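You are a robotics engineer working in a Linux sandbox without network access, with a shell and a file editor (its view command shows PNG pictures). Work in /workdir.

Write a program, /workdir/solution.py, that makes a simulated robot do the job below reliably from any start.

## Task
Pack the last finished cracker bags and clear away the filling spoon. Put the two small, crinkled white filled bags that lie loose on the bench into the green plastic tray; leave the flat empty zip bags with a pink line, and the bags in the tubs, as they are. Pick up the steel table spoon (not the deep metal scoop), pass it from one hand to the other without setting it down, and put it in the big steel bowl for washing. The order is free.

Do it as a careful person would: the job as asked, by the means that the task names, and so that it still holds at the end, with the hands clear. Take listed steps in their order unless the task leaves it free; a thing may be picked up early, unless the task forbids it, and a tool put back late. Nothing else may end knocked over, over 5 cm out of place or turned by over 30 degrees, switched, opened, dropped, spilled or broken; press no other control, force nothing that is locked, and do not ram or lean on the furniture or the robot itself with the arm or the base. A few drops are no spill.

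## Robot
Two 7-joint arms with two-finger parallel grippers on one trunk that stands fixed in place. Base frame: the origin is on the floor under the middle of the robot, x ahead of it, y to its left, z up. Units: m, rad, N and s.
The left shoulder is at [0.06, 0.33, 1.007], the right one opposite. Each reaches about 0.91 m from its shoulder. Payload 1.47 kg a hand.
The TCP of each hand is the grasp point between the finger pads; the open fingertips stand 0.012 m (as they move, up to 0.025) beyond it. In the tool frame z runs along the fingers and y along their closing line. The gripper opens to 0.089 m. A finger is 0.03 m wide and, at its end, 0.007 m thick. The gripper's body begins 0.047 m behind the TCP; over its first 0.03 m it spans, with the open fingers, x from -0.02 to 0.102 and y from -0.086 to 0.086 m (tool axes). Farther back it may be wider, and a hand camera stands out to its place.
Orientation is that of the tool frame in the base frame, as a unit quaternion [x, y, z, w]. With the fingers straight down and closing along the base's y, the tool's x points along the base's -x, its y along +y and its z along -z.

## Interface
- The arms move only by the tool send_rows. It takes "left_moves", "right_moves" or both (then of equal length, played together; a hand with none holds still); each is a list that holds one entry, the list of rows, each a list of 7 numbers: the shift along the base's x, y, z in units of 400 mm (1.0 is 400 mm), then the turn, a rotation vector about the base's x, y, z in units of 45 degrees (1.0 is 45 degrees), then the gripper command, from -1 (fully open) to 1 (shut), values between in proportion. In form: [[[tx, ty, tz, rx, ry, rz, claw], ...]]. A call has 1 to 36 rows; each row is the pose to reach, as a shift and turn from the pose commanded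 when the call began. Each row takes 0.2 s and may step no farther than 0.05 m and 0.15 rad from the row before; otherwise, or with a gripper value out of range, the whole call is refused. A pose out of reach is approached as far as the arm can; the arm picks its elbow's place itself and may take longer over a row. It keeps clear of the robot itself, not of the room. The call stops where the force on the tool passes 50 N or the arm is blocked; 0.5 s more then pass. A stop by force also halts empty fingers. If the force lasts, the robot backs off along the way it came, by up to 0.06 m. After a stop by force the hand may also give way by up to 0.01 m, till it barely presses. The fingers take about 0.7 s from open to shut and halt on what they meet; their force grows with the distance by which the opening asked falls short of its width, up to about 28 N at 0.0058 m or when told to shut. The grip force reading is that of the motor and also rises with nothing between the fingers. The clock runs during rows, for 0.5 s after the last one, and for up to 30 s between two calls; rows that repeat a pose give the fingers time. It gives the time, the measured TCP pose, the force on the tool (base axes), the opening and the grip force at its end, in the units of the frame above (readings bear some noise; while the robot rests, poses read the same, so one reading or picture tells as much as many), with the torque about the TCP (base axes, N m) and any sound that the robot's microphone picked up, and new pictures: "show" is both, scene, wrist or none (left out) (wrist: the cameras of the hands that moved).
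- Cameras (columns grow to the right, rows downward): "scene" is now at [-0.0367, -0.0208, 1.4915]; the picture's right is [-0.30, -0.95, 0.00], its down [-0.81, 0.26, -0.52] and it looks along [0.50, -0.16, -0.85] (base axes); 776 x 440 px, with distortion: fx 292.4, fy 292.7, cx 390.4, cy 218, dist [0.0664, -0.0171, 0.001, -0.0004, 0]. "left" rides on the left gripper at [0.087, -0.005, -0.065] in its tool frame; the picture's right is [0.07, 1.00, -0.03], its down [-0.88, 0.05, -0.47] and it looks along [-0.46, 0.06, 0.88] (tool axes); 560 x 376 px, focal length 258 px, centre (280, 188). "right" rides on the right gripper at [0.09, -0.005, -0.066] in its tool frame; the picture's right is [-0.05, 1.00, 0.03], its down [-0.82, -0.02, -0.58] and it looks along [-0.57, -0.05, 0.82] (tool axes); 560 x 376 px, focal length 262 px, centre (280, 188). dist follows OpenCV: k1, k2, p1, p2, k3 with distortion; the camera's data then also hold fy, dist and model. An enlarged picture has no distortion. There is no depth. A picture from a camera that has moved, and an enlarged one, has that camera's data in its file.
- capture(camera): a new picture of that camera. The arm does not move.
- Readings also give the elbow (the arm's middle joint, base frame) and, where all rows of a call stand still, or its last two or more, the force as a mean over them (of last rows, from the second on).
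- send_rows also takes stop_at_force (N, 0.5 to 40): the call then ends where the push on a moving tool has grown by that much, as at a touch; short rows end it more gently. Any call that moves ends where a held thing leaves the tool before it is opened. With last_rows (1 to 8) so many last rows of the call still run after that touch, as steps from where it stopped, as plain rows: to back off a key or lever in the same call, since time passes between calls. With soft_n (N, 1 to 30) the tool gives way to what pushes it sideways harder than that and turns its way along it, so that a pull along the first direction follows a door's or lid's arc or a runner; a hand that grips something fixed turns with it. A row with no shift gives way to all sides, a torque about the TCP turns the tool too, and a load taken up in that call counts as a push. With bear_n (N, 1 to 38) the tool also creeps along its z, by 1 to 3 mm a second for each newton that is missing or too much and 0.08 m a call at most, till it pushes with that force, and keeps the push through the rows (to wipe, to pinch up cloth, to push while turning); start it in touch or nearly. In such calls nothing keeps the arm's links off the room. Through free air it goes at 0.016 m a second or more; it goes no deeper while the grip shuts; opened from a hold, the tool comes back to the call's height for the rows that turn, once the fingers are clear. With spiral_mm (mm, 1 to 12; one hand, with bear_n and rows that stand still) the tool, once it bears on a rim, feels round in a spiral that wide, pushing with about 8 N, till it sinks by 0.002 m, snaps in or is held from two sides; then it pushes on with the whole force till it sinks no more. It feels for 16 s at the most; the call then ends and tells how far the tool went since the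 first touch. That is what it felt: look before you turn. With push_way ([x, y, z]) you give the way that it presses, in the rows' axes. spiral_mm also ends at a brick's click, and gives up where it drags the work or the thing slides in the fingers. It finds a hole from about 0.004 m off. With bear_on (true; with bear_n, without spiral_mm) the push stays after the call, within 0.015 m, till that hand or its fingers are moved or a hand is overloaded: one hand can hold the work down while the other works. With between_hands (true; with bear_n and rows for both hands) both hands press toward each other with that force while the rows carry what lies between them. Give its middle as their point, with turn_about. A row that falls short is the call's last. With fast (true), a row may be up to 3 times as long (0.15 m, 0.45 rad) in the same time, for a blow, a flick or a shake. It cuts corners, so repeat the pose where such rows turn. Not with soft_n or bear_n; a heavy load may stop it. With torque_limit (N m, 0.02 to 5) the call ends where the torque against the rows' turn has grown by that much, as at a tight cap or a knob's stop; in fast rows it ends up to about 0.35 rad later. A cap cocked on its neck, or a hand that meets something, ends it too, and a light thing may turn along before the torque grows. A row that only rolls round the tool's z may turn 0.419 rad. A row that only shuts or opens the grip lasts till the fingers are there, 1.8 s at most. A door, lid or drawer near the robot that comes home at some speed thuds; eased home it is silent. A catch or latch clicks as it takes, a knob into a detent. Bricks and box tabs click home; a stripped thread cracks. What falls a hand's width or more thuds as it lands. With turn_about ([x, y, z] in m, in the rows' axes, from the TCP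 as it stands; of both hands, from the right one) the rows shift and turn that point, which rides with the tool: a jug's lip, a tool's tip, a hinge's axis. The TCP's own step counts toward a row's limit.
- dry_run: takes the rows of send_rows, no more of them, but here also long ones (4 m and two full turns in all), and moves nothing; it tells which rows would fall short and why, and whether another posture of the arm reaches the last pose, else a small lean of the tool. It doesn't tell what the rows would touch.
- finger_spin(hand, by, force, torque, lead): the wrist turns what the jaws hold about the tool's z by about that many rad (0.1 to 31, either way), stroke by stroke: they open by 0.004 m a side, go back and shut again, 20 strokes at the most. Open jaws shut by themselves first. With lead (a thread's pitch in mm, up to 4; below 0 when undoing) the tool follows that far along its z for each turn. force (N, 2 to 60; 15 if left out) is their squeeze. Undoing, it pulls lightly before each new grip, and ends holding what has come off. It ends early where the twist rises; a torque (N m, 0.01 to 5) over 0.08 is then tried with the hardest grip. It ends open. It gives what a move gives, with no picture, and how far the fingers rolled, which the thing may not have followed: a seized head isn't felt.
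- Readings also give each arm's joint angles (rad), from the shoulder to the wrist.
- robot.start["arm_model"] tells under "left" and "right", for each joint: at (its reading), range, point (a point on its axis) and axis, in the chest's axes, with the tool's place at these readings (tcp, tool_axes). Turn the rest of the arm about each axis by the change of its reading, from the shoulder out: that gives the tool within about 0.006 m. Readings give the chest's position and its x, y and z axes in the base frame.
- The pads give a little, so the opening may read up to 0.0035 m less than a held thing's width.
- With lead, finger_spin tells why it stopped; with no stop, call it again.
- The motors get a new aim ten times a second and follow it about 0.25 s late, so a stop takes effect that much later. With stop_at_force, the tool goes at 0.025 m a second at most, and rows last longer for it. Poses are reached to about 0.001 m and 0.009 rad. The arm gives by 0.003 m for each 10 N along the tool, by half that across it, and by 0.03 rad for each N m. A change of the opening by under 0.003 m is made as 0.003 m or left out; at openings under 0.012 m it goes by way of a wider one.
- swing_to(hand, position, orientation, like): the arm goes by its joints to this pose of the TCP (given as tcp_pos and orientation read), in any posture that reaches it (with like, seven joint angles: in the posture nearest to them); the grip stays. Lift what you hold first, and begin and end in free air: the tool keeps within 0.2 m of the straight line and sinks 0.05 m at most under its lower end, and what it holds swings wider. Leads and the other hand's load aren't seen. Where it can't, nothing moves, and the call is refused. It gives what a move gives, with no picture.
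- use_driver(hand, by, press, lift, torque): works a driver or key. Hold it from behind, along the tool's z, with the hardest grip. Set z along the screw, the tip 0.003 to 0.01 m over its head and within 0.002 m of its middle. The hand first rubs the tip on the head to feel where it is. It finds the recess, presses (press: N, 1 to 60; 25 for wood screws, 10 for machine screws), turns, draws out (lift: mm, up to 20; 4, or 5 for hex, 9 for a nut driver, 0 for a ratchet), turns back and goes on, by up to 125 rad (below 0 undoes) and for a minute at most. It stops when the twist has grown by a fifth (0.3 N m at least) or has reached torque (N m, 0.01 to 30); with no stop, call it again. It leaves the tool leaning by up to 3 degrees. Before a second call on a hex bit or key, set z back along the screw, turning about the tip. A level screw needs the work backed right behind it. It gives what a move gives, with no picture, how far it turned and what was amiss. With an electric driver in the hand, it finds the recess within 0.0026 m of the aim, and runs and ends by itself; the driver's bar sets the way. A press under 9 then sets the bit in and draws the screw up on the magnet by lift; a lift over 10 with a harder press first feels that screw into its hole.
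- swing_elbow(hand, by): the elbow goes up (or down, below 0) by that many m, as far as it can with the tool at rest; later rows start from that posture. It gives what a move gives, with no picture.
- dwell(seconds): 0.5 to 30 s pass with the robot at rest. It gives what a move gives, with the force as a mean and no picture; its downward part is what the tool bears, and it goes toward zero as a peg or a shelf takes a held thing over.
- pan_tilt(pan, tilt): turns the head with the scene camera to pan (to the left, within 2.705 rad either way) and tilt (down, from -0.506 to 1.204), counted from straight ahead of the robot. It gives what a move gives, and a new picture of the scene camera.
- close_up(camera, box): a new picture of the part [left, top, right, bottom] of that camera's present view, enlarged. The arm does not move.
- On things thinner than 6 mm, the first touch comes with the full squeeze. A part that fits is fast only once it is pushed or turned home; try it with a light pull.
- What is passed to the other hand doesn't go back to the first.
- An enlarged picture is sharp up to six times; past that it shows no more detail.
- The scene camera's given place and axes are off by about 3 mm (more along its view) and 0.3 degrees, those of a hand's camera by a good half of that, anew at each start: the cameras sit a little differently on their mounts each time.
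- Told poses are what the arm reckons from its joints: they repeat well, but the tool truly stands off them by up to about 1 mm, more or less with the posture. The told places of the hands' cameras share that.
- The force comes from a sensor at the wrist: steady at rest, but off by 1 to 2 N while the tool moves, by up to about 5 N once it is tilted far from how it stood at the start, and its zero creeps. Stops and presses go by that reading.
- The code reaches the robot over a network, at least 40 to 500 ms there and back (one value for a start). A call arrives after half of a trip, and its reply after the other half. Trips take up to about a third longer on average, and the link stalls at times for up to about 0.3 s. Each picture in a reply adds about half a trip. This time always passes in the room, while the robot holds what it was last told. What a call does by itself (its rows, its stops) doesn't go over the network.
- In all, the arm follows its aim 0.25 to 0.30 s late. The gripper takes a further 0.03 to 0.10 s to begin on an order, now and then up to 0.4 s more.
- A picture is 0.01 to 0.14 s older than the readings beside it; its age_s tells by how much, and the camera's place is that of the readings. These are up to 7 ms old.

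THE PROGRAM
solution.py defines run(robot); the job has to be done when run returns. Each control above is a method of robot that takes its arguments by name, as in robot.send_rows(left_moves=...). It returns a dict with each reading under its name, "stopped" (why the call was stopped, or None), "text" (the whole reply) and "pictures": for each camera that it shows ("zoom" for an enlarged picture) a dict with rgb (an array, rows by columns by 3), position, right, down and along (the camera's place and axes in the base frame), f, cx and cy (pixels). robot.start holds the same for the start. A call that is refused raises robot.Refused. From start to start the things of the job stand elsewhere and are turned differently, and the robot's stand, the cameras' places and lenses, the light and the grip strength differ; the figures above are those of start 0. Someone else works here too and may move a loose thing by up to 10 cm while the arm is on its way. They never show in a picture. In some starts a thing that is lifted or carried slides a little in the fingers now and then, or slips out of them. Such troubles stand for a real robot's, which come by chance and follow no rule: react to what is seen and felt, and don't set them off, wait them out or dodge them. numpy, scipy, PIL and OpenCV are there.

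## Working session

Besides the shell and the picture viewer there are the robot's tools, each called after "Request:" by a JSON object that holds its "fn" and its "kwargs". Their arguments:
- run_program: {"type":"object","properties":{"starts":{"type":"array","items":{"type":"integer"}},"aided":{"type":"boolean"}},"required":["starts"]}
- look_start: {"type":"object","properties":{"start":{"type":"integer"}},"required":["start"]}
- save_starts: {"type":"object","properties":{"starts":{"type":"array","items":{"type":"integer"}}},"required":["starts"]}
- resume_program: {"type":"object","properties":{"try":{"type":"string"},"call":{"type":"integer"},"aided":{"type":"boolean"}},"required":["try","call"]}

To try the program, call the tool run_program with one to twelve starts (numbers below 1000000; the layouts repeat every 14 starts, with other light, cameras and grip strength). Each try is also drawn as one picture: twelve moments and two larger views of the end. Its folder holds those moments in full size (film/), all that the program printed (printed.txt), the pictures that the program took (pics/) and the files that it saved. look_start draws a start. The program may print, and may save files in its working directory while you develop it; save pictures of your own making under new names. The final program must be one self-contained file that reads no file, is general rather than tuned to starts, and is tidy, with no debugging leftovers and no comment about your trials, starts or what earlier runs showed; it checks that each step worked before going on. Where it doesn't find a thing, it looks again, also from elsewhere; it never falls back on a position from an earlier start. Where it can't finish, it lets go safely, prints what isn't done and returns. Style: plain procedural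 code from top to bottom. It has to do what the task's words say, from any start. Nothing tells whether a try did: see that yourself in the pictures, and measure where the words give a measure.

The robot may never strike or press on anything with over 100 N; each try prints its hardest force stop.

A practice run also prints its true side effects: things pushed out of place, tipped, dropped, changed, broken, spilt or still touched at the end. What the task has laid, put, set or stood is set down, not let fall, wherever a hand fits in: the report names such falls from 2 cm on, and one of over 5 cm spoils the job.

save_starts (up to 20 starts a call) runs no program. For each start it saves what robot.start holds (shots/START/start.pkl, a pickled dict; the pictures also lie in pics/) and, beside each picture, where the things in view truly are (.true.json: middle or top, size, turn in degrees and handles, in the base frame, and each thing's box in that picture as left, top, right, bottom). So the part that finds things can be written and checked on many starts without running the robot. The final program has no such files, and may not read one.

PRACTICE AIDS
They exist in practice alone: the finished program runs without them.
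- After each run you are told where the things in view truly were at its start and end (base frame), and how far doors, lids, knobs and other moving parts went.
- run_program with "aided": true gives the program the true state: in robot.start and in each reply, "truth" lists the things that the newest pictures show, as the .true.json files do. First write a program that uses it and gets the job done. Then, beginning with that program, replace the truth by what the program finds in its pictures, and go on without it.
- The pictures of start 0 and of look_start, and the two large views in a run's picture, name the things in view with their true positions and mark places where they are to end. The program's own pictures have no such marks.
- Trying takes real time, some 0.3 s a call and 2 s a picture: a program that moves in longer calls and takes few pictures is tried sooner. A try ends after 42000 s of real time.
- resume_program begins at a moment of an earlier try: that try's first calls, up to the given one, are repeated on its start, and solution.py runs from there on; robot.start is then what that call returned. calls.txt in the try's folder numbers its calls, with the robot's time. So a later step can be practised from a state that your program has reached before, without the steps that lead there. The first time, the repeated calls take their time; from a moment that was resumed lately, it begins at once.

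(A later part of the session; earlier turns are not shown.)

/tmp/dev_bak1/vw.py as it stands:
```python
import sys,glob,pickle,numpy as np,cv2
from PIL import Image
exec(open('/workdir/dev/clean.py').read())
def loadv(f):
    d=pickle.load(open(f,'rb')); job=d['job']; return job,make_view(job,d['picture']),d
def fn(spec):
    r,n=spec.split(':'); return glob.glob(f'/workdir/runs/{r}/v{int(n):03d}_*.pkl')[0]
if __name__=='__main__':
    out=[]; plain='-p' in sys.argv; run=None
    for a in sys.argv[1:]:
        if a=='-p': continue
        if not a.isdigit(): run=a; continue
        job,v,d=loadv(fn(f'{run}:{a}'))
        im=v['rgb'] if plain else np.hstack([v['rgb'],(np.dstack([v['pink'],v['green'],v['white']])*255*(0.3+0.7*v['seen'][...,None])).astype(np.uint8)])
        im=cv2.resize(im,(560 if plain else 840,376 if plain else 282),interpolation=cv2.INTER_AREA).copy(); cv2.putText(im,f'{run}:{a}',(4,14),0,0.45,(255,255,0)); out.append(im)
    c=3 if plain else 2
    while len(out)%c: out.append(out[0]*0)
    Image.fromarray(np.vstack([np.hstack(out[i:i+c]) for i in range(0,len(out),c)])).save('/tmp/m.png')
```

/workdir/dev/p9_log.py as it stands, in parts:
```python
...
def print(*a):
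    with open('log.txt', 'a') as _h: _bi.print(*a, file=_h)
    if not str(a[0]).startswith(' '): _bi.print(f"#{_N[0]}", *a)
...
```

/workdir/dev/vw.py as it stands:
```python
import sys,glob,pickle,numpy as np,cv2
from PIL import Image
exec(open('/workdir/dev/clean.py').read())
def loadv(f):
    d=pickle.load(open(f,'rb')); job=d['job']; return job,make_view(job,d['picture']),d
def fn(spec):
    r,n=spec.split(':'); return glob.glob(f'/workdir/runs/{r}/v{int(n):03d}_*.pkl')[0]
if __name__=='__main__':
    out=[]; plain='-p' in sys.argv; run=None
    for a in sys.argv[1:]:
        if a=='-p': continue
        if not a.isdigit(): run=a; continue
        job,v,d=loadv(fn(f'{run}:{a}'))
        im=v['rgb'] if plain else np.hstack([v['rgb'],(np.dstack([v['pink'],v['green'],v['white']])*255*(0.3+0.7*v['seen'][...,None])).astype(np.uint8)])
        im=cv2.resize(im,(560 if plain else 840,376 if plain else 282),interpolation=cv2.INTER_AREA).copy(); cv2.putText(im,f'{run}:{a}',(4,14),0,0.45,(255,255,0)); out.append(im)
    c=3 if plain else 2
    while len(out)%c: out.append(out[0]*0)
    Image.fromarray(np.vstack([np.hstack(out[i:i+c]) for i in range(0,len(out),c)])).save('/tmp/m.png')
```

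Request:
{"fn": "run_program", "kwargs": {"starts": [4,5,7,8,9,10,11,12], "aided": true}}

```text
start 4: the program ran to its end; ended at 364 s after 133 calls; force stops 0; side effects: none; picture: runs/010_start4/film.png
truly, at the start (base frame, m): fresh cracker bag middle [0.338, -0.017, 0.733], turned -60.0 degrees; green tray top [0.911, -0.127, 0.727], turned -5.0 degrees; fresh cracker bag middle [0.558, -0.033, 0.733], turned 89.0 degrees; spoon middle [0.42, -0.106, 0.732], turned -180.0 degrees; mixing bowl top [0.393, 0.199, 0.727], turned 4.0 degrees; mixed cracker bag middle [0.573, 0.157, 0.888], turned -77.0 degrees; mixed cracker bag middle [0.593, 0.224, 0.911], turned -111.0 degrees; mixed cracker bag middle [0.631, 0.132, 0.92], turned 154.0 degrees; mixed cracker bag middle [0.631, 0.164, 0.911], turned -91.0 degrees; mixed cracker bag middle [0.635, 0.222, 0.917], turned -172.0 degrees; mixed cracker bag middle [0.602, 0.193, 0.863], turned -79.0 degrees; mixed cracker bag middle [0.64, 0.17, 0.892], turned 152.0 degrees; mixed cracker bag middle [0.585, 0.217, 0.854], turned -124.0 degrees; mixed cracker bag middle [0.618, 0.096, 0.876], turned -41.0 degrees; mixed cracker bag middle [0.584, 0.144, 0.824], turned -84.0 degrees; mixed cracker bag middle [0.681, 0.143, 0.91], turned 3.0 degrees
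truly, at the end (base frame, m): fresh cracker bag middle [0.848, -0.171, 0.735]; green tray top [0.911, -0.127, 0.727], turned -5.0 degrees; fresh cracker bag middle [0.831, -0.076, 0.736]; spoon middle [0.389, 0.218, 0.771], turned -76.0 degrees; mixing bowl top [0.394, 0.197, 0.727], turned 4.0 degrees; pink bowl middle [0.625, 0.498, 0.783], turned -25.0 degrees
truly, parts that move: kitchen scale tare button slides from 0 (shut) to 2 (open) mm: -0 at the start, -0 to -0 on the way, -0 at the end
#71 Trying again: the right hand's move ended early (stopped in row 6 (right hand): the held thing left the tool; the commanded pose is now the measured one).
#98 Trying again: the left hand's move ended early (stopped in row 4 (left hand): the held thing left the tool; the commanded pose is now the measured one).
#133 cpu 58.3

start 5: the program ran to its end; ended at 242 s after 96 calls; force stops 0; side effects: none; picture: runs/010_start5/film.png
truly, at the start (base frame, m): fresh cracker bag middle [0.368, -0.048, 0.726], turned 135.0 degrees; green tray top [0.893, -0.125, 0.72], turned 0.0 degrees; fresh cracker bag middle [0.524, -0.03, 0.726], turned 90.0 degrees; spoon middle [0.392, -0.13, 0.725], turned 11.0 degrees; mixing bowl top [0.36, 0.207, 0.72], turned -5.0 degrees; mixed cracker bag middle [0.554, 0.228, 0.904], turned -109.0 degrees; mixed cracker bag middle [0.536, 0.161, 0.881], turned -76.0 degrees; mixed cracker bag middle [0.595, 0.137, 0.913], turned 155.0 degrees; mixed cracker bag middle [0.593, 0.169, 0.904], turned -90.0 degrees; mixed cracker bag middle [0.597, 0.227, 0.91], turned -170.0 degrees; mixed cracker bag middle [0.602, 0.175, 0.885], turned 153.0 degrees; mixed cracker bag middle [0.564, 0.197, 0.856], turned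 -78.0 degrees; mixed cracker bag middle [0.546, 0.221, 0.847], turned -122.0 degrees; mixed cracker bag middle [0.582, 0.1, 0.869], turned -40.0 degrees; mixed cracker bag middle [0.644, 0.149, 0.902], turned 4.0 degrees; mixed cracker bag middle [0.588, 0.181, 0.836], turned 178.0 degrees
truly, at the end (base frame, m): fresh cracker bag middle [0.802, -0.174, 0.728]; green tray top [0.893, -0.125, 0.72], turned 0.0 degrees; fresh cracker bag middle [0.835, -0.084, 0.728]; spoon middle [0.365, 0.229, 0.764], turned -104.0 degrees; mixing bowl top [0.359, 0.205, 0.72], turned -4.0 degrees; mixed cracker bag middle [0.554, 0.228, 0.904], turned -109.0 degrees; pink bowl middle [0.611, 0.535, 0.776], turned 60.0 degrees
#63 Trying again: the spoon is not where it seemed to be.
#96 cpu 51.6

start 7: the program ran to its end; ended at 260 s after 97 calls; force stops 0; side effects: spoon was let fall 3 cm into its place; picture: runs/010_start7/film.png
truly, at the start (base frame, m): fresh cracker bag middle [0.487, 0.094, 0.721], turned 61.0 degrees; green tray top [0.885, -0.372, 0.715], turned -34.0 degrees; fresh cracker bag middle [0.611, 0.022, 0.721], turned -127.0 degrees; spoon middle [0.445, 0.01, 0.72], turned -24.0 degrees; mixing bowl top [0.653, 0.285, 0.715], turned -38.0 degrees; steel mixing bowl middle [0.653, 0.285, 0.774], turned -38.0 degrees; mixed cracker bag middle [0.739, 0.119, 0.877], turned -118.0 degrees; mixed cracker bag middle [0.767, 0.062, 0.909], turned 113.0 degrees; mixed cracker bag middle [0.733, 0.043, 0.864], turned -81.0 degrees; mixed cracker bag middle [0.787, 0.087, 0.899], turned -132.0 degrees; mixed cracker bag middle [0.797, 0.157, 0.9], turned -151.0 degrees; mixed cracker bag middle [0.738, 0.101, 0.812], turned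 -125.0 degrees; mixed cracker bag middle [0.784, 0.127, 0.851], turned -120.0 degrees; mixed cracker bag middle [0.774, -0.008, 0.891], turned 19.0 degrees; mixed cracker bag middle [0.786, 0.157, 0.842], turned -164.0 degrees; empty zip bag middle [0.666, -0.144, 0.712], its own corners [[0.632, -0.189, 0.712], [0.694, -0.193, 0.713], [0.7, -0.101, 0.713], [0.638, -0.098, 0.711]], 100% lying open
truly, at the end (base frame, m): fresh cracker bag middle [0.81, -0.379, 0.724]; green tray top [0.885, -0.372, 0.715], turned -34.0 degrees; fresh cracker bag middle [0.861, -0.295, 0.724]; spoon middle [0.648, 0.311, 0.759], turned -77.0 degrees; mixing bowl top [0.653, 0.285, 0.715], turned -38.0 degrees
#97 cpu 46.3

start 8: the program ran to its end; ended at 328 s after 117 calls; force stops 0; side effects: none; picture: runs/010_start8/film.png
truly, at the start (base frame, m): fresh cracker bag middle [0.446, 0.128, 0.735], turned 64.0 degrees; green tray top [0.799, -0.337, 0.729], turned -40.0 degrees; fresh cracker bag middle [0.514, -0.15, 0.735], turned 143.0 degrees; spoon middle [0.354, 0.008, 0.734], turned 117.0 degrees; mixing bowl top [0.65, 0.266, 0.729], turned -42.0 degrees; mixed cracker bag middle [0.766, -0.032, 0.905], turned 20.0 degrees; mixed cracker bag middle [0.723, 0.018, 0.878], turned -80.0 degrees; empty zip bag middle [0.66, -0.168, 0.725], its own corners [[0.627, -0.214, 0.726], [0.688, -0.217, 0.726], [0.693, -0.125, 0.726], [0.632, -0.122, 0.725]], 100% lying open; empty zip bag middle [0.665, -0.151, 0.727], its own corners [[0.641, -0.203, 0.726], [0.703, -0.193, 0.727], [0.689, -0.102, 0.727], [0.628, -0.112, 0.725]], 100% lying open; mixed cracker bag middle [0.727, 0.094, 0.89], turned -116.0 degrees; mixed cracker bag middle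 [0.777, -0.05, 0.865], turned 158.0 degrees
truly, at the end (base frame, m): fresh cracker bag middle [0.774, -0.372, 0.738]; green tray top [0.801, -0.335, 0.729], turned -40.0 degrees; fresh cracker bag middle [0.76, -0.249, 0.738]; spoon middle [0.65, 0.283, 0.775], turned -55.0 degrees; mixing bowl top [0.651, 0.266, 0.729], turned -44.0 degrees
#79 Trying again: the spoon is not in the left hand after the other hand let go.
#117 cpu 52.8

start 9: the program ran to its end; ended at 336 s after 135 calls; force stops 0; side effects: none; picture: runs/010_start9/film.png
truly, at the start (base frame, m): fresh cracker bag middle [0.382, -0.052, 0.721], turned 66.0 degrees; green tray top [0.878, -0.164, 0.715], turned 3.0 degrees; fresh cracker bag middle [0.528, -0.058, 0.721], turned -88.0 degrees; spoon middle [0.394, -0.193, 0.72], turned -14.0 degrees; mixing bowl top [0.355, 0.149, 0.715], turned -8.0 degrees; mixed cracker bag middle [0.55, 0.173, 0.899], turned -107.0 degrees; mixed cracker bag middle [0.534, 0.105, 0.877], turned -74.0 degrees; mixed cracker bag middle [0.591, 0.116, 0.899], turned -88.0 degrees; mixed cracker bag middle [0.594, 0.083, 0.909], turned 157.0 degrees; mixed cracker bag middle [0.592, 0.173, 0.905], turned -168.0 degrees; mixed cracker bag middle [0.542, 0.166, 0.842], turned -120.0 degrees; mixed cracker bag middle [0.561, 0.142, 0.851], turned -76.0 degrees; mixed cracker bag middle [0.6, 0.122, 0.88], turned 155.0 degrees; steel mixing bowl middle [0.355, 0.149, 0.774], turned -8.0 degrees; mixed cracker bag middle [0.582, 0.046, 0.864], turned -37.0 degrees; mixed cracker bag middle [0.585, 0.128, 0.832], turned -180.0 degrees
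truly, at the end (base frame, m): fresh cracker bag middle [0.817, -0.219, 0.725]; green tray top [0.878, -0.164, 0.715], turned 3.0 degrees; fresh cracker bag middle [0.792, -0.125, 0.723]; spoon middle [0.365, 0.167, 0.762], turned -98.0 degrees; mixing bowl top [0.356, 0.148, 0.715], turned -9.0 degrees
#22 Trying again: the bag did not come up with the fingers.
#95 Trying again: the right hand's move ended early (the arm fell short).
#135 cpu 60.0

start 10: the program ran to its end; ended at 428 s after 138 calls; force stops 0; side effects: spoon on the floor; picture: runs/010_start10/film.png
truly, at the start (base frame, m): fresh cracker bag middle [0.228, 0.648, 0.739], turned 93.0 degrees; green tray top [0.581, 0.376, 0.733], turned -41.0 degrees; fresh cracker bag middle [0.368, 0.693, 0.739], turned 72.0 degrees; spoon middle [0.178, 0.83, 0.738], turned 47.0 degrees
truly, at the end (base frame, m): fresh cracker bag middle [0.617, 0.414, 0.742]; green tray top [0.581, 0.376, 0.733], turned -41.0 degrees; fresh cracker bag middle [0.554, 0.338, 0.742]; spoon middle [0.528, -0.683, 0.018], turned 135.0 degrees; mixed cracker bag middle [0.552, 0.681, 0.909], turned 20.0 degrees; mixed cracker bag middle [0.563, 0.663, 0.87], turned 157.0 degrees; mixed cracker bag middle [0.544, 0.751, 0.927], turned 114.0 degrees; mixed cracker bag middle [0.511, 0.732, 0.882], turned -81.0 degrees; mixed cracker bag middle [0.589, 0.728, 0.916], turned -37.0 degrees; mixed cracker bag middle [0.632, 0.656, 0.913], turned 19.0 degrees; mixed cracker bag middle [0.619, 0.705, 0.926], turned 103.0 degrees; mixed cracker bag middle [0.564, 0.777, 0.917], turned -131.0 degrees; mixed cracker bag middle [0.516, 0.808, 0.895], turned -117.0 degrees; mixed cracker bag middle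 [0.582, 0.707, 0.844], turned 41.0 degrees; mixed cracker bag middle [0.656, 0.747, 0.941], turned -42.0 degrees; empty zip bag middle [0.445, 0.546, 0.73], its own corners [[0.41, 0.501, 0.73], [0.472, 0.496, 0.73], [0.479, 0.588, 0.731], [0.417, 0.593, 0.729]], 100% lying open
#106 Trying again: the spoon is not in the right hand over the bowl.
#121 Trying again: no loose spoon is to be seen.
#137 Trying again: no loose spoon is to be seen.
#137 Not done: the spoon is not in the bowl.
#138 cpu 72.7

start 11: the program ran to its end; ended at 305 s after 109 calls; force stops 0; side effects: none; picture: runs/010_start11/film.png
truly, at the start (base frame, m): fresh cracker bag middle [0.446, 0.579, 0.74], turned -47.0 degrees; green tray top [0.705, 0.205, 0.734], turned -39.0 degrees; fresh cracker bag middle [0.488, 0.469, 0.74], turned -45.0 degrees; spoon middle [0.286, 0.53, 0.738], turned 45.0 degrees; mixing bowl top [0.542, 0.804, 0.734], turned -52.0 degrees; mixed cracker bag middle [0.624, 0.559, 0.883], turned -79.0 degrees; mixed cracker bag middle [0.667, 0.509, 0.91], turned 21.0 degrees; mixed cracker bag middle [0.657, 0.579, 0.927], turned 115.0 degrees; mixed cracker bag middle [0.627, 0.635, 0.895], turned -115.0 degrees; mixed cracker bag middle [0.679, 0.492, 0.87], turned 159.0 degrees; mixed cracker bag middle [0.677, 0.605, 0.918], turned -130.0 degrees; mixed cracker bag middle [0.703, 0.557, 0.916], turned -36.0 degrees; mixed cracker bag middle [0.689, 0.573, 0.878], turned -151.0 degrees; mixed cracker bag middle [0.628, 0.618, 0.83], turned -122.0 degrees; mixed cracker bag middle [0.724, 0.547, 0.895], turned -74.0 degrees; empty zip bag middle [0.568, 0.389, 0.732], its own corners [[0.545, 0.337, 0.731], [0.606, 0.347, 0.732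], [0.591, 0.438, 0.732], [0.53, 0.427, 0.73]], 100% lying open
truly, at the end (base frame, m): fresh cracker bag middle [0.673, 0.169, 0.742]; green tray top [0.705, 0.205, 0.734], turned -39.0 degrees; fresh cracker bag middle [0.741, 0.245, 0.743]; spoon middle [0.55, 0.814, 0.778], turned -122.0 degrees; mixing bowl top [0.552, 0.816, 0.734], turned -46.0 degrees; mixed cracker bag middle [0.657, 0.579, 0.927], turned 115.0 degrees; mixed cracker bag middle [0.624, 0.559, 0.883], turned -79.0 degrees; mixed cracker bag middle [0.627, 0.635, 0.895], turned -116.0 degrees; mixed cracker bag middle [0.667, 0.509, 0.91], turned 21.0 degrees; mixed cracker bag middle [0.677, 0.605, 0.918], turned -130.0 degrees; mixed cracker bag middle [0.703, 0.557, 0.916], turned -36.0 degrees; mixed cracker bag middle [0.633, 0.546, 0.832], turned -63.0 degrees; mixed cracker bag middle [0.679, 0.492, 0.87], turned 159.0 degrees; mixed cracker bag middle [0.628, 0.618, 0.83], turned -122.0 degrees; mixed cracker bag middle [0.684, 0.675, 0.918], turned -149.0 degrees; mixed cracker bag middle [0.672, 0.645, 0.87], turned -118.0 degrees
#109 cpu 45.9

start 12: the program ran to its end; ended at 239 s after 87 calls; force stops 0; side effects: none; picture: runs/010_start12/film.png
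truly, at the start (base frame, m): fresh cracker bag middle [0.388, 0.01, 0.723], turned 46.0 degrees; green tray top [0.862, -0.097, 0.717], turned 3.0 degrees; fresh cracker bag middle [0.512, -0.024, 0.723], turned 93.0 degrees; spoon middle [0.345, -0.147, 0.722], turned 168.0 degrees; mixing bowl top [0.332, 0.218, 0.717], turned 2.0 degrees; mixed cracker bag middle [0.528, 0.235, 0.902], turned -106.0 degrees; mixed cracker bag middle [0.513, 0.167, 0.879], turned -73.0 degrees; mixed cracker bag middle [0.571, 0.237, 0.907], turned -168.0 degrees; mixed cracker bag middle [0.57, 0.178, 0.902], turned -87.0 degrees; mixed cracker bag middle [0.574, 0.146, 0.911], turned 158.0 degrees; mixed cracker bag middle [0.521, 0.228, 0.845], turned -120.0 degrees; mixed cracker bag middle [0.54, 0.205, 0.853], turned -75.0 degrees; mixed cracker bag middle [0.579, 0.185, 0.882], turned 156.0 degrees; mixed cracker bag middle [0.594, 0.283, 0.88], turned -163.0 degrees; mixed cracker bag middle [0.564, 0.191, 0.834], turned -179.0 degrees; mixed cracker bag middle [0.622, 0.161, 0.9], turned 7.0 degrees
truly, at the end (base frame, m): fresh cracker bag middle [0.801, -0.151, 0.726]; green tray top [0.862, -0.097, 0.717], turned 3.0 degrees; fresh cracker bag middle [0.768, -0.058, 0.726]; spoon middle [0.328, 0.2, 0.762], turned 82.0 degrees; mixing bowl top [0.332, 0.22, 0.717], turned 2.0 degrees; mixed cracker bag middle [0.528, 0.235, 0.902], turned -106.0 degrees; pink bowl middle [0.584, 0.478, 0.774], turned -19.0 degrees; mixed cracker bag middle [0.594, 0.283, 0.88], turned -163.0 degrees; mixed cracker bag middle [0.571, 0.237, 0.907], turned -168.0 degrees
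truly, parts that move: kitchen scale tare button slides from 0 (shut) to 2 (open) mm: -0 at the start, -0 to -0 on the way, -0 at the end
#87 cpu 47.9
```

```bash
cd /workdir && cat > dev/seg.py <<'EOF'
import sys,re
run=None
for a in sys.argv[1:]:
    if '_' in a: run=a; print('=====',a); continue
    lo,hi=map(int,a.split('-')); n=0
    for l in open(f'/workdir/runs/{run}/log.txt'):
        m=re.match(r'\s+#(\d+) ',l)
        if m: n=int(m.group(1))
        if lo<=n<=hi:
            l=re.sub(r'\[([a-z_]+)(<[a-z_]+)?[a-z_<]*\]',r'[\1\2]',l.strip()).replace('send_rows  ','').replace('move_straight<','ms<').replace(', ',',')
            l=re.sub(r' q7 \S+ room \S+','',l); l=re.sub(r'STOP stopped in (row \d+) \(\w+ hand\): the',r'STOP \1',l)
            print(l[:175])
EOF
python dev/seg.py 010_start4 66-78 010_start4 86-106
```

```text
===== 010_start4
#66 t=197.4 [touch<descend_and_grip] R rows 26 p[0.4134,-0.1037,0.7476] w0.0396 g0.1 F[0.3,-0.3,0.5] gap 0.026 STOP row 12 force on the tool changed by as much as was asked; t
lowest_fingertip (0.0s): 0.7234
#67 t=198.8 [ms<descend_and_grip] R rows 1 p[0.4136,-0.1051,0.7508] w0.0396 g0.1 F[0.2,0.1,0.0] gap 0.029
#68 t=200.7 [set_grip<descend_and_grip] R rows 2 p[0.4135,-0.1051,0.7506] w0.0077 g24.6 F[0.1,-0.1,-0.1] gap 0.029
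TRUTH spoon [0.42,-0.106,0.732] yaw -180.0 tilt 3
#69 t=203.1 [ms<lift] R rows 6 p[0.413,-0.1047,0.8102] w0.0077 g24.7 F[0.2,0.0,-0.4] gap 0.089
TRUTH spoon [0.42,-0.105,0.791] yaw -180.0 tilt 3
#70 t=205.0 [set_grip<hand_over] L rows 2 p[0.355,0.5367,1.1268] w0.0449 g0.2 F[-0.3,0.1,0.0] gap 0.121
plan_handover (0.5s): (830,np.float64(1.35))
#71 t=207.4 [travel<hand_over] R rows 36 p[0.4142,-0.1056,0.812] w0.0 g20.0 F[0.1,0.0,0.0] gap 0.090 STOP row 6 held thing left the tool; the commanded pose is now the measure
TRUTH spoon [0.42,-0.108,0.732] yaw 169.0 tilt 4
Trying again: the right hand's move ended early (stopped in row 6 (right hand): the held thing left the tool; the commanded pose is now the measured one).
#72 t=209.3 [set_grip<recover] R rows 2 p[0.4141,-0.1055,0.8119] w0.0399 g0.0 F[0.0,0.0,-0.2] gap 0.091
#73 t=211.6 [recover] R rows 6 p[0.4142,-0.1055,0.8721] w0.0399 g0.0 F[0.0,-0.1,0.0] gap 0.141
#74 t=214.1 [travel<look_from_above] R rows 7 p[0.3965,-0.1255,1.04] w0.0399 g0.0 F[0.1,0.0,-0.1] gap 0.170
#75 t=214.1 capture right [look<look_from_above]
find_loose (1.9s): ('spoon',[([0.423,-0.108],169,0.9)])
#76 t=218.2 [set_grip<pick_spoon] R rows 2 p[0.3967,-0.1253,1.0398] w0.0399 g0.0 F[0.1,-0.1,-0.2] gap 0.171
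#77 t=221.2 [travel<aim] R rows 9 p[0.4156,-0.1059,0.8895] w0.0399 g0.2 F[0.0,-0.1,0.0] gap 0.145
#78 t=221.2 capture right [look<aim]
find_loose (1.3s): ('spoon',[([0.418,-0.106],169,1.07)])
===== 010_start4
#86 t=238.8 [set_grip<hand_over] L rows 2 p[0.355,0.5367,1.1268] w0.0449 g0.1 F[0.1,-0.1,-0.1] gap 0.121
TRUTH spoon [0.42,-0.107,0.792] yaw 170.0 tilt 11
plan_handover (0.5s): (823,np.float64(1.34))
#87 t=247.5 [travel<hand_over] R rows 36 p[0.4198,-0.1076,0.8178] w0.0077 g24.9 F[0.0,-0.1,-0.6] gap 0.096
TRUTH spoon [0.412,-0.108,0.8] yaw 7.0 tilt 11
#88 t=250.2 [travel<hand_over] R rows 8 p[0.4199,-0.1089,0.8204] w0.0077 g24.7 F[0.0,-0.1,-0.6] gap 0.099
TRUTH spoon [0.413,-0.105,0.802] yaw -29.0 tilt 11
#89 t=256.3 [travel<hand_over] L rows 22 p[0.3335,-0.0582,0.8619] w0.0449 g0.1 F[-0.8,0.2,0.0] gap 0.042
#90 t=256.3 capture right [look<hand_over]
#91 t=256.3 capture left [look<hand_over]
#92 t=260.8 [ms<hand_over] L rows 9 p[0.365,-0.0772,0.8033] w0.0449 g0.1 F[-0.7,0.0,-0.2] gap 0.012
#93 t=262.6 [set_grip<hand_over] L rows 2 p[0.365,-0.0773,0.8032] w0.0116 g24.5 F[-1.5,-1.0,-0.1] gap -0.004
#94 t=264.4 [set_grip<hand_over] R rows 2 p[0.4205,-0.1096,0.8204] w0.0399 g0.1 F[0.1,0.1,-0.2] gap -0.020
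TRUTH spoon [0.414,-0.105,0.802] yaw -29.0 tilt 11
#95 t=266.7 [ms<hand_over] R rows 6 p[0.4201,-0.11,0.8903] w0.0399 g0.0 F[-0.1,0.0,-0.2] gap 0.059
TRUTH spoon [0.414,-0.104,0.802] yaw -29.0 tilt 11
#96 t=270.8 [travel<park] R rows 15 p[0.355,-0.5362,1.1274] w0.0399 g0.0 F[0.3,-0.2,-0.1] gap 0.123
#97 t=273.1 swing_to  [untwist<travel] right like [-0.6,-0.4,0.0,2.0,-0.0,1.6,0.4] elbow 1.2811 -> 1.2992 tcp moved [0.0007,0.0004,-0.0009] q [0.3,-0.5,-0.7,1.9,-0.3,1.6,0.8] 
#98 t=275.3 [travel<lay_in_bowl] L rows 19 p[0.3646,-0.0773,0.8962] w0.0 g18.0 F[-1.0,0.0,-0.4] gap 0.123 STOP row 4 held thing left the tool; the commanded pose is now the me
TRUTH spoon [0.42,-0.064,0.732] yaw -20.0 tilt 14
Trying again: the left hand's move ended early (stopped in row 4 (left hand): the held thing left the tool; the commanded pose is now the measured one).
#99 t=277.1 [set_grip<recover] L rows 2 p[0.3646,-0.0774,0.8963] w0.0399 g0.1 F[-0.6,-0.1,-0.4] gap 0.118
#100 t=282.8 [travel<park] L rows 21 p[0.3555,0.5368,1.1267] w0.0399 g0.1 F[0.3,-0.2,-0.1] gap 0.120
#101 t=287.5 [travel<look_from_above] R rows 17 p[0.4045,-0.0791,1.0392] w0.0399 g0.0 F[-0.1,0.4,0.0] gap 0.083
#102 t=289.4 swing_to  [untwist<travel] right like [0.7,-0.5,0.0,2.5,-0.3,0.7,0.5] elbow 1.271 -> 1.286 tcp moved [-0.0004,-0.0004,-0.0005] q [0.1,-0.6,0.6,2.5,0.3,0.7,0.1] ->
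#103 t=289.4 capture right [look<look_from_above]
find_loose (2.3s): ('spoon',[([0.422,-0.064],341,1.31)])
#104 t=294.1 [set_grip<pick_spoon] R rows 2 p[0.404,-0.0794,1.0391] w0.0399 g0.1 F[0.3,-0.1,0.0] gap 0.077
#105 t=296.6 [travel<aim] R rows 7 p[0.4306,-0.0657,0.89] w0.0399 g0.0 F[0.2,0.1,0.0] gap 0.117
#106 t=296.6 capture right [look<aim]
find_loose (1.5s): ('spoon',[([0.419,-0.064],341,1.33)])
```

```bash
cd /workdir && python dev/seg.py 010_start8 68-85 010_start9 17-27 010_start10 76-106
```

```text
===== 010_start8
#68 t=205.6 [set_grip<descend_and_grip] R rows 2 p[0.3546,0.0162,0.7525] w0.0077 g28.0 F[0.0,-0.3,0.3] gap 0.028
TRUTH spoon [0.356,0.01,0.734] yaw 119.0 tilt 18
#69 t=207.7 [ms<lift] R rows 6 p[0.3543,0.0165,0.8114] w0.0077 g27.3 F[0.0,-0.1,-0.1] gap 0.088
TRUTH spoon [0.356,0.01,0.793] yaw 119.0 tilt 18
#70 t=209.4 [set_grip<hand_over] L rows 2 p[0.3543,0.5364,1.1267] w0.0452 g0.1 F[-0.5,0.0,0.3] gap 0.119
plan_handover (0.5s): (1456,np.float64(1.33))
#71 t=218.1 [travel<hand_over] R rows 36 p[0.3542,0.0097,0.8209] w0.0077 g27.6 F[-0.4,0.0,0.0] gap 0.097
TRUTH spoon [0.35,0.015,0.802] yaw -43.0 tilt 18
#72 t=221.0 [travel<hand_over] R rows 10 p[0.3548,0.008,0.8225] w0.0077 g27.6 F[-0.4,0.0,-0.3] gap 0.099
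TRUTH spoon [0.356,0.014,0.804] yaw -87.0 tilt 19
#73 t=225.0 [travel<hand_over] L rows 15 p[0.3543,0.1086,0.8637] w0.0452 g0.0 F[-0.4,-0.1,0.3] gap 0.042
#74 t=225.0 capture right [look<hand_over]
#75 t=225.0 capture left [look<hand_over]
#76 t=228.9 [ms<hand_over] L rows 9 p[0.3552,0.072,0.8052] w0.0452 g0.1 F[-0.3,-0.1,0.4] gap 0.013
#77 t=230.6 [set_grip<hand_over] L rows 2 p[0.3551,0.0722,0.8052] w0.0116 g27.8 F[-1.1,-0.1,0.3] gap -0.003
TRUTH spoon [0.356,0.014,0.804] yaw -87.0 tilt 20
#78 t=232.3 [set_grip<hand_over] R rows 2 p[0.3551,0.0079,0.8226] w0.0399 g0.1 F[-0.2,-0.2,0.2] gap -0.021
TRUTH spoon [0.358,0.015,0.801] yaw -82.0 tilt 90
#79 t=234.5 [ms<hand_over] R rows 6 p[0.3547,0.0073,0.8924] w0.0399 g0.0 F[-0.2,-0.1,0.1] gap 0.059
TRUTH spoon [0.358,0.015,0.801] yaw -82.0 tilt 91
Trying again: the spoon is not in the left hand after the other hand let go.
#80 t=236.0 [set_grip<recover] L rows 2 p[0.3545,0.072,0.805] w0.0399 g0.1 F[-0.2,-0.2,0.5] gap 0.062
TRUTH spoon [0.376,0.023,0.734] yaw -81.0 tilt 17
#81 t=238.2 [recover] L rows 6 p[0.3544,0.0723,0.865] w0.0399 g0.1 F[-0.5,0.0,0.1] gap 0.030
#82 t=242.7 [travel<park] R rows 17 p[0.3549,-0.5366,1.1271] w0.0399 g0.1 F[-0.2,0.2,0.3] gap 0.128
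#83 t=245.1 swing_to  [untwist<travel] right like [-0.6,-0.4,0.0,2.0,-0.0,1.6,0.4] elbow 1.2679 -> 1.2992 tcp moved [0.0,0.0003,0.0] q [0.5,-0.6,-0.8,1.9,-0.4,1.7,0.9] -> [-0.
#84 t=249.8 [travel<look_from_above] L rows 18 p[0.327,0.0315,1.0486] w0.0399 g0.0 F[0.1,0.2,0.2] gap 0.068
#85 t=251.7 swing_to  [untwist<travel] left like [0.9,-0.6,0.0,2.5,-0.4,0.8,0.8] elbow 1.2578 -> 1.28 tcp moved [0.0008,-0.0004,0.0] q [0.3,-0.7,0.6,2.5,0.2,0.8,0.4] -> [0.9,-
===== 010_start9
#17 t=75.9 [ms<descend_and_grip] R rows 2 p[0.3937,-0.0601,0.7858] w0.084 g0.1 F[-0.2,0.1,0.2] gap 0.033
#18 t=81.0 [touch<descend_and_grip] R rows 26 p[0.3942,-0.0593,0.7288] w0.084 g0.1 F[-0.4,-0.6,0.9] gap 0.023 STOP row 22 force on the tool changed by as much as was asked; th
lowest_fingertip (0.0s): 0.7117
set_bench (0.0s): 0.7117
#19 t=82.5 [ms<descend_and_grip] R rows 3 p[0.3939,-0.0592,0.7421] w0.084 g0.0 F[0.3,-0.2,0.0] gap 0.041
#20 t=84.3 [set_grip<descend_and_grip] R rows 2 p[0.3937,-0.0596,0.7419] w0.0379 g1.2 F[0.1,-0.2,0.7] gap 0.031
TRUTH fresh cracker bag [0.38,-0.053,0.719] yaw None tilt None
#21 t=86.5 [ms<lift] R rows 7 p[0.3937,-0.0595,0.8211] w0.0379 g0.8 F[0.1,-0.1,-0.2] gap 0.049
TRUTH fresh cracker bag [0.381,-0.053,0.795] yaw None tilt None
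#22 t=86.5 capture right [look<bag_in_view]
bag_in_view (0.1s): 0.58
Trying again: the bag did not come up with the fingers.
#23 t=86.5 capture right [look<bag_in_view]
bag_in_view (0.1s): 0.58
#24 t=88.9 [travel<put_back] R rows 2 p[0.3975,-0.0614,0.7897] w0.0379 g0.4 F[0.3,-0.1,0.0] gap 0.049
TRUTH fresh cracker bag [0.384,-0.055,0.763] yaw None tilt None
#25 t=93.1 [touch<put_back] R rows 17 p[0.3986,-0.0611,0.7406] w0.0379 g0.7 F[0.0,-0.3,1.8] gap 0.030
TRUTH fresh cracker bag [0.385,-0.055,0.718] yaw None tilt None
#26 t=94.5 [set_grip<release] R rows 2 p[0.3973,-0.0611,0.7403] w0.068 g0.2 F[-0.1,-0.1,0.1] gap 0.034
TRUTH fresh cracker bag [0.385,-0.055,0.719] yaw None tilt None
#27 t=97.2 [ms<lift] R rows 9 p[0.3977,-0.0608,0.8404] w0.068 g0.0 F[0.5,-0.3,-0.2] gap 0.047
===== 010_start10
#76 t=223.4 [travel<hand_over] R rows 1 p[0.3244,0.323,0.8679] w0.0453 g0.1 F[-0.2,0.5,-0.1] gap 0.036
TRUTH spoon [0.385,0.394,0.809] yaw 51.0 tilt 11
#77 t=223.4 capture left [look<hand_over]
#78 t=223.4 capture right [look<hand_over]
#79 t=227.8 [ms<hand_over] R rows 9 p[0.3482,0.3511,0.8091] w0.0453 g0.2 F[-0.1,-0.1,-0.1] gap 0.011
#80 t=229.6 [set_grip<hand_over] R rows 2 p[0.3483,0.3509,0.8095] w0.0115 g27.9 F[-0.2,-0.3,-0.2] gap -0.004
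#81 t=231.4 [set_grip<hand_over] L rows 2 p[0.3897,0.3987,0.8273] w0.04 g0.1 F[-0.5,0.3,0.1] gap -0.019
TRUTH spoon [0.385,0.395,0.808] yaw 51.0 tilt 11
#82 t=233.6 [ms<hand_over] L rows 6 p[0.389,0.3985,0.8977] w0.04 g0.0 F[-0.4,0.3,-0.1] gap 0.059
TRUTH spoon [0.385,0.395,0.808] yaw 51.0 tilt 12
#83 t=236.3 [travel<park] L rows 8 p[0.3549,0.537,1.1263] w0.04 g0.1 F[-0.2,0.2,-0.2] gap 0.084
#84 t=244.7 [travel<park] R rows 36 p[0.357,-0.3915,1.0951] w0.0115 g27.8 F[-0.1,0.0,-0.6] gap 0.053
TRUTH spoon [0.311,-0.4,1.059] yaw -168.0 tilt 40
#85 t=246.9 [travel<park] R rows 6 p[0.355,-0.5368,1.1275] w0.0115 g27.6 F[-0.2,0.2,-0.6] gap 0.119
TRUTH spoon [0.313,-0.513,1.095] yaw 152.0 tilt 38
#86 t=248.5 [set_grip<pick_bowl] L rows 2 p[0.355,0.5365,1.1266] w0.0499 g0.1 F[-0.1,0.2,0.0] gap 0.119
TRUTH spoon [0.313,-0.512,1.095] yaw 152.0 tilt 38
#87 t=253.6 [travel<look_from_above] L rows 15 p[0.4426,0.9804,1.007] w0.0499 g0.0 F[-0.8,0.6,0.2] gap 0.065
TRUTH spoon [0.313,-0.512,1.094] yaw 152.0 tilt 38
#88 t=253.6 capture left [look<look_from_above]
TRUTH spoon [0.313,-0.513,1.094] yaw 152.0 tilt 38
find_bowl (0.1s): {'place': [0.438,0.982,0.73],'held by': None,'score': [0.326,0.262]}
#89 t=257.8 [travel<pick_bowl] L rows 11 p[0.3592,0.8457,0.9088] w0.0499 g0.1 F[-0.5,0.7,-0.5] gap 0.049
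#90 t=260.3 swing_to  [untwist<travel] left like [-1.0,0.2,0.0,2.1,0.0,0.3,1.6] elbow 1.2769 -> 1.2801 tcp moved [0.0001,-0.0001,-0.0004] q [-0.5,0.3,-0.5,2.1,0.4,0.3,1.3] -> 
#91 t=266.8 [touch<pick_bowl] L rows 27 p[0.3772,0.877,0.8374] w0.0499 g0.0 F[-0.4,0.5,0.3] gap 0.014
#92 t=269.4 [set_grip<pick_bowl] L rows 2 p[0.3771,0.8769,0.8372] w0.0164 g27.5 F[-0.3,0.5,0.1] gap -0.003
TRUTH mixing bowl [0.448,0.996,0.757] yaw -29.0 tilt None
TRUTH steel mixing bowl [0.444,0.987,0.815] yaw -29.0 tilt 10
#93 t=271.9 [ms<lift] L rows 3 p[0.3779,0.8772,0.8678] w0.0161 g27.7 F[-0.3,0.4,-3.0] gap 0.067
TRUTH spoon [0.313,-0.513,1.094] yaw 152.0 tilt 39
TRUTH mixing bowl [0.449,0.998,0.789] yaw -29.0 tilt None
TRUTH steel mixing bowl [0.445,0.988,0.847] yaw -29.0 tilt 11
#94 t=275.2 [ms<bring_bowl_and_lay_in] L rows 12 p[0.3078,0.9749,0.9367] w0.0161 g27.0 F[0.0,0.2,-3.3] gap 0.176
TRUTH spoon [0.314,-0.513,1.094] yaw 152.0 tilt 39
TRUTH mixing bowl [0.38,1.095,0.859] yaw -29.0 tilt None
TRUTH steel mixing bowl [0.375,1.085,0.916] yaw -29.0 tilt 11
#95 t=283.7 [bring_bowl_and_lay_in<clear_spoon] L rows 36 p[0.2441,0.5361,0.937] w0.0139 g27.7 F[0.1,-0.3,-3.3] gap 0.046
TRUTH spoon [0.314,-0.513,1.093] yaw 152.0 tilt 39
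TRUTH mixing bowl [0.355,0.462,0.846] yaw -120.0 tilt None
TRUTH steel mixing bowl [0.351,0.466,0.904] yaw -120.0 tilt 6
#96 t=287.2 [bring_bowl_and_lay_in<clear_spoon] L rows 12 p[0.3285,0.3935,0.9368] w0.0139 g27.6 F[0.5,-0.3,-3.3] gap 0.031
TRUTH spoon [0.314,-0.513,1.093] yaw 153.0 tilt 39
TRUTH mixing bowl [0.399,0.266,0.866] yaw -149.0 tilt None
TRUTH steel mixing bowl [0.391,0.278,0.923] yaw -149.0 tilt 14
#97 t=295.8 [travel<lay_in_bowl] R rows 36 p[0.3332,0.1696,1.072] w0.0115 g27.9 F[-0.3,-0.1,-0.2] gap 0.096
TRUTH spoon [0.384,0.165,1.045] yaw -3.0 tilt 35
TRUTH mixing bowl [0.399,0.267,0.866] yaw -149.0 tilt None
TRUTH steel mixing bowl [0.39,0.279,0.923] yaw -149.0 tilt 14
#98 t=298.0 [travel<lay_in_bowl] R rows 5 p[0.3299,0.2662,1.064] w0.0028 g24.2 F[-0.1,0.3,-0.3] gap 0.061
TRUTH spoon [0.38,0.288,1.048] yaw 29.0 tilt 93
TRUTH mixing bowl [0.399,0.267,0.867] yaw -149.0 tilt None
TRUTH steel mixing bowl [0.391,0.279,0.924] yaw -149.0 tilt 14
#99 t=298.0 capture right [look<lay_in_bowl]
TRUTH spoon [0.381,0.288,1.048] yaw 29.0 tilt 93
#100 t=306.5 [travel<park] R rows 33 p[0.3547,-0.5363,1.1264] w0.0028 g24.1 F[-0.2,0.1,-0.4] gap 0.118
TRUTH spoon [0.312,-0.516,1.099] yaw 160.0 tilt 96
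TRUTH mixing bowl [0.399,0.266,0.867] yaw -149.0 tilt None
#101 t=314.7 [bring_bowl_and_lay_in<clear_spoon] L rows 36 p[0.2327,0.8281,0.9366] w0.0139 g27.7 F[-0.1,0.2,-3.4] gap 0.185
TRUTH spoon [0.312,-0.515,1.099] yaw 160.0 tilt 96
TRUTH steel mixing bowl [0.345,0.891,0.9] yaw -59.0 tilt 7
#102 t=318.4 [bring_bowl_and_lay_in<clear_spoon] L rows 12 p[0.3071,0.9747,0.9365] w0.0136 g27.9 F[-0.3,0.1,-3.0] gap 0.176
TRUTH mixing bowl [0.384,1.103,0.856] yaw -29.0 tilt None
TRUTH steel mixing bowl [0.378,1.09,0.913] yaw -29.0 tilt 14
#103 t=321.7 [ms<bring_bowl_and_lay_in] L rows 12 p[0.377,0.8767,0.8677] w0.0136 g27.7 F[-0.4,0.5,-2.9] gap 0.068
TRUTH mixing bowl [0.453,1.005,0.787] yaw -29.0 tilt None
TRUTH steel mixing bowl [0.447,0.992,0.844] yaw -29.0 tilt 14
#104 t=325.0 [touch<bring_bowl_and_lay_in] L rows 11 p[0.3775,0.8766,0.8357] w0.0136 g28.1 F[-0.3,0.5,-3.2] gap 0.067
TRUTH mixing bowl [0.453,1.005,0.755] yaw -29.0 tilt None
TRUTH steel mixing bowl [0.448,0.992,0.812] yaw -29.0 tilt 14
#105 t=326.9 [set_grip<bring_bowl_and_lay_in] L rows 2 p[0.378,0.8772,0.8362] w0.0505 g0.5 F[0.3,1.4,0.8] gap 0.068
TRUTH mixing bowl [0.451,1.005,0.735] yaw -28.0 tilt None
TRUTH steel mixing bowl [0.45,1.002,0.794] yaw -28.0 tilt 3
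#106 t=329.3 [ms<bring_bowl_and_lay_in] L rows 7 p[0.3593,0.8457,0.9086] w0.0505 g0.0 F[-0.3,0.8,0.0] gap 0.077
TRUTH mixing bowl [0.449,0.995,0.733] yaw -30.0 tilt None
Trying again: the spoon is not in the right hand over the bowl.
```

```bash
cd /workdir && python dev/seg.py 010_start9 12-16 90-101 010_start7 89-96 010_start5 60-66; cd dev; python vw.py 010_start9 22 16 010_start5 63 010_start10 99
```

```text
===== 010_start9
#12 t=68.4 [set_grip<pick_bag] R rows 2 p[0.3841,-0.0665,1.0298] w0.084 g0.1 F[0.0,-0.1,0.3] gap 0.072
#13 t=71.1 [travel<aim] R rows 9 p[0.392,-0.0537,0.8856] w0.084 g0.1 F[0.1,0.2,0.2] gap 0.052
#14 t=71.1 capture right [look<aim]
find_loose (0.2s): ('bag',[([0.387,-0.055],156,0.75)])
#15 t=73.9 [travel<aim] R rows 5 p[0.3923,-0.058,0.8069] w0.084 g0.1 F[0.1,0.3,0.3] gap 0.032
#16 t=73.9 capture right [look<aim]
find_loose (0.2s): ('bag',[([0.388,-0.057],156,0.83)])
#90 t=228.7 capture right [look<hand_over]
#91 t=228.7 capture left [look<hand_over]
#92 t=232.4 [ms<hand_over] L rows 9 p[0.4233,-0.1462,0.7904] w0.0448 g0.1 F[0.1,0.3,-1.1] gap 0.012
#93 t=234.2 [set_grip<hand_over] L rows 2 p[0.4168,-0.1445,0.788] w0.0032 g24.4 F[-8.6,6.3,0.7] gap -0.009
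TRUTH spoon [0.422,-0.141,0.802] yaw -106.0 tilt 77
#94 t=237.2 [set_grip<hand_over] R rows 2 p[0.411,-0.2123,0.8193] w0.04 g0.1 F[0.3,-0.2,0.1] gap -0.011
TRUTH spoon [0.429,-0.141,0.806] yaw -102.0 tilt 90
#95 t=239.3 [ms<hand_over] R rows 6 p[0.3994,-0.2076,0.8875] w0.04 g0.0 F[0.2,-0.3,-0.2] gap 0.067
TRUTH spoon [0.428,-0.141,0.806] yaw -101.0 tilt 90
Trying again: the right hand's move ended early (the arm fell short).
#96 t=241.0 [set_grip<recover] L rows 2 p[0.4234,-0.1455,0.79] w0.04 g0.2 F[0.1,0.4,-1.1] gap 0.028 heard=thud
TRUTH spoon [0.447,-0.143,0.72] yaw -92.0 tilt 17
#97 t=243.0 [recover] L rows 6 p[0.4233,-0.1451,0.8504] w0.04 g0.1 F[0.1,0.5,-1.2] gap 0.037
#98 t=248.4 [travel<park] L rows 22 p[0.3542,0.5363,1.1265] w0.04 g0.0 F[0.2,-0.7,-1.0] gap 0.123
#99 t=250.4 swing_to  [untwist<travel] left like [-0.6,-0.4,-0.0,2.0,0.0,1.6,0.4] elbow 1.287 -> 1.299 tcp moved [0.0004,-0.0003,-0.0002] q [0.2,-0.5,-0.6,1.9,-0.3,1.6,0.7] ->
#100 t=252.5 [travel<look_from_above] R rows 6 p[0.3839,-0.1975,1.0253] w0.04 g0.0 F[-0.3,-0.5,-0.3] gap 0.157
#101 t=252.5 capture right [look<look_from_above]
find_loose (1.6s): ('spoon',[])
===== 010_start7
#89 t=242.3 swing_to  [untwist<travel] right like [-0.6,-0.4,0.0,2.0,0.0,1.6,0.4] elbow 1.25 -> 1.299 tcp moved [0.0006,0.0002,0.0004] q [0.7,-0.7,-0.8,1.9,-0.5,1.7,1.0] -> [-
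#90 t=247.2 [travel<lay_in_bowl] L rows 19 p[0.6435,0.3467,0.9463] w0.0108 g28.3 F[0.2,-0.2,-0.3] gap 0.070
TRUTH spoon [0.652,0.305,0.914] yaw -79.0 tilt 55
#91 t=247.2 capture left [look<lay_in_bowl]
TRUTH spoon [0.651,0.305,0.914] yaw -79.0 tilt 55
find_bowl (0.1s): {'place': [0.654,0.288,0.712],'held by': None,'score': [0.322,0.285]}
#92 t=250.5 [ms<lay_in_bowl] L rows 10 p[0.6426,0.3492,0.827] w0.0108 g27.5 F[-0.2,-0.1,-0.1] gap 0.036
TRUTH spoon [0.651,0.308,0.795] yaw -79.0 tilt 55
#93 t=251.8 [touch<lay_in_bowl] L rows 31 p[0.6425,0.3492,0.8235] w0.0108 g27.4 F[-0.1,-0.2,-0.2] gap 0.036 STOP row 3 force on the tool changed by as much as was asked; the c
TRUTH spoon [0.65,0.307,0.791] yaw -79.0 tilt 55
#94 t=253.3 [set_grip<lay_in_bowl] L rows 2 p[0.6426,0.3492,0.8236] w0.0296 g0.1 F[-0.1,-0.1,0.1] gap 0.034
TRUTH spoon [0.648,0.311,0.759] yaw -77.0 tilt 33
#95 t=256.3 [ms<lay_in_bowl] L rows 11 p[0.6433,0.3472,0.9465] w0.0296 g0.2 F[-0.2,-0.2,0.1] gap 0.101
#96 t=256.3 capture left [look<lay_in_bowl]
new_edges_in_bowl (0.0s): 0.00073
===== 010_start5
#60 t=164.8 [travel<aim] R rows 14 p[0.3989,-0.1302,0.8822] w0.04 g0.0 F[-0.2,-0.2,0.1] gap 0.153
#61 t=164.8 capture right [look<aim]
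find_loose (1.5s): ('spoon',[([0.392,-0.133],11,1.25)])
#62 t=168.2 [travel<aim] R rows 3 p[0.401,-0.1319,0.8026] w0.04 g0.0 F[0.2,0.5,0.0] gap 0.089
TRUTH spoon [0.396,-0.123,0.725] yaw 11.0 tilt 1
#63 t=168.2 capture right [look<aim]
TRUTH spoon [0.426,-0.076,0.725] yaw 14.0 tilt 11
find_loose (1.2s): ('spoon',[])
Trying again: the spoon is not where it seemed to be.
#64 t=171.9 [recover] R rows 6 p[0.4005,-0.1315,0.8632] w0.04 g0.1 F[0.2,0.3,-0.3] gap 0.150
TRUTH spoon [0.426,-0.075,0.725] yaw 14.0 tilt 14
#65 t=174.3 [travel<look_from_above] R rows 7 p[0.339,-0.1037,1.0366] w0.04 g0.1 F[0.0,0.3,-0.3] gap 0.073
#66 t=174.3 capture right [look<look_from_above]
find_loose (1.9s): ('spoon',[([0.427,-0.077],15,1.16)])
```

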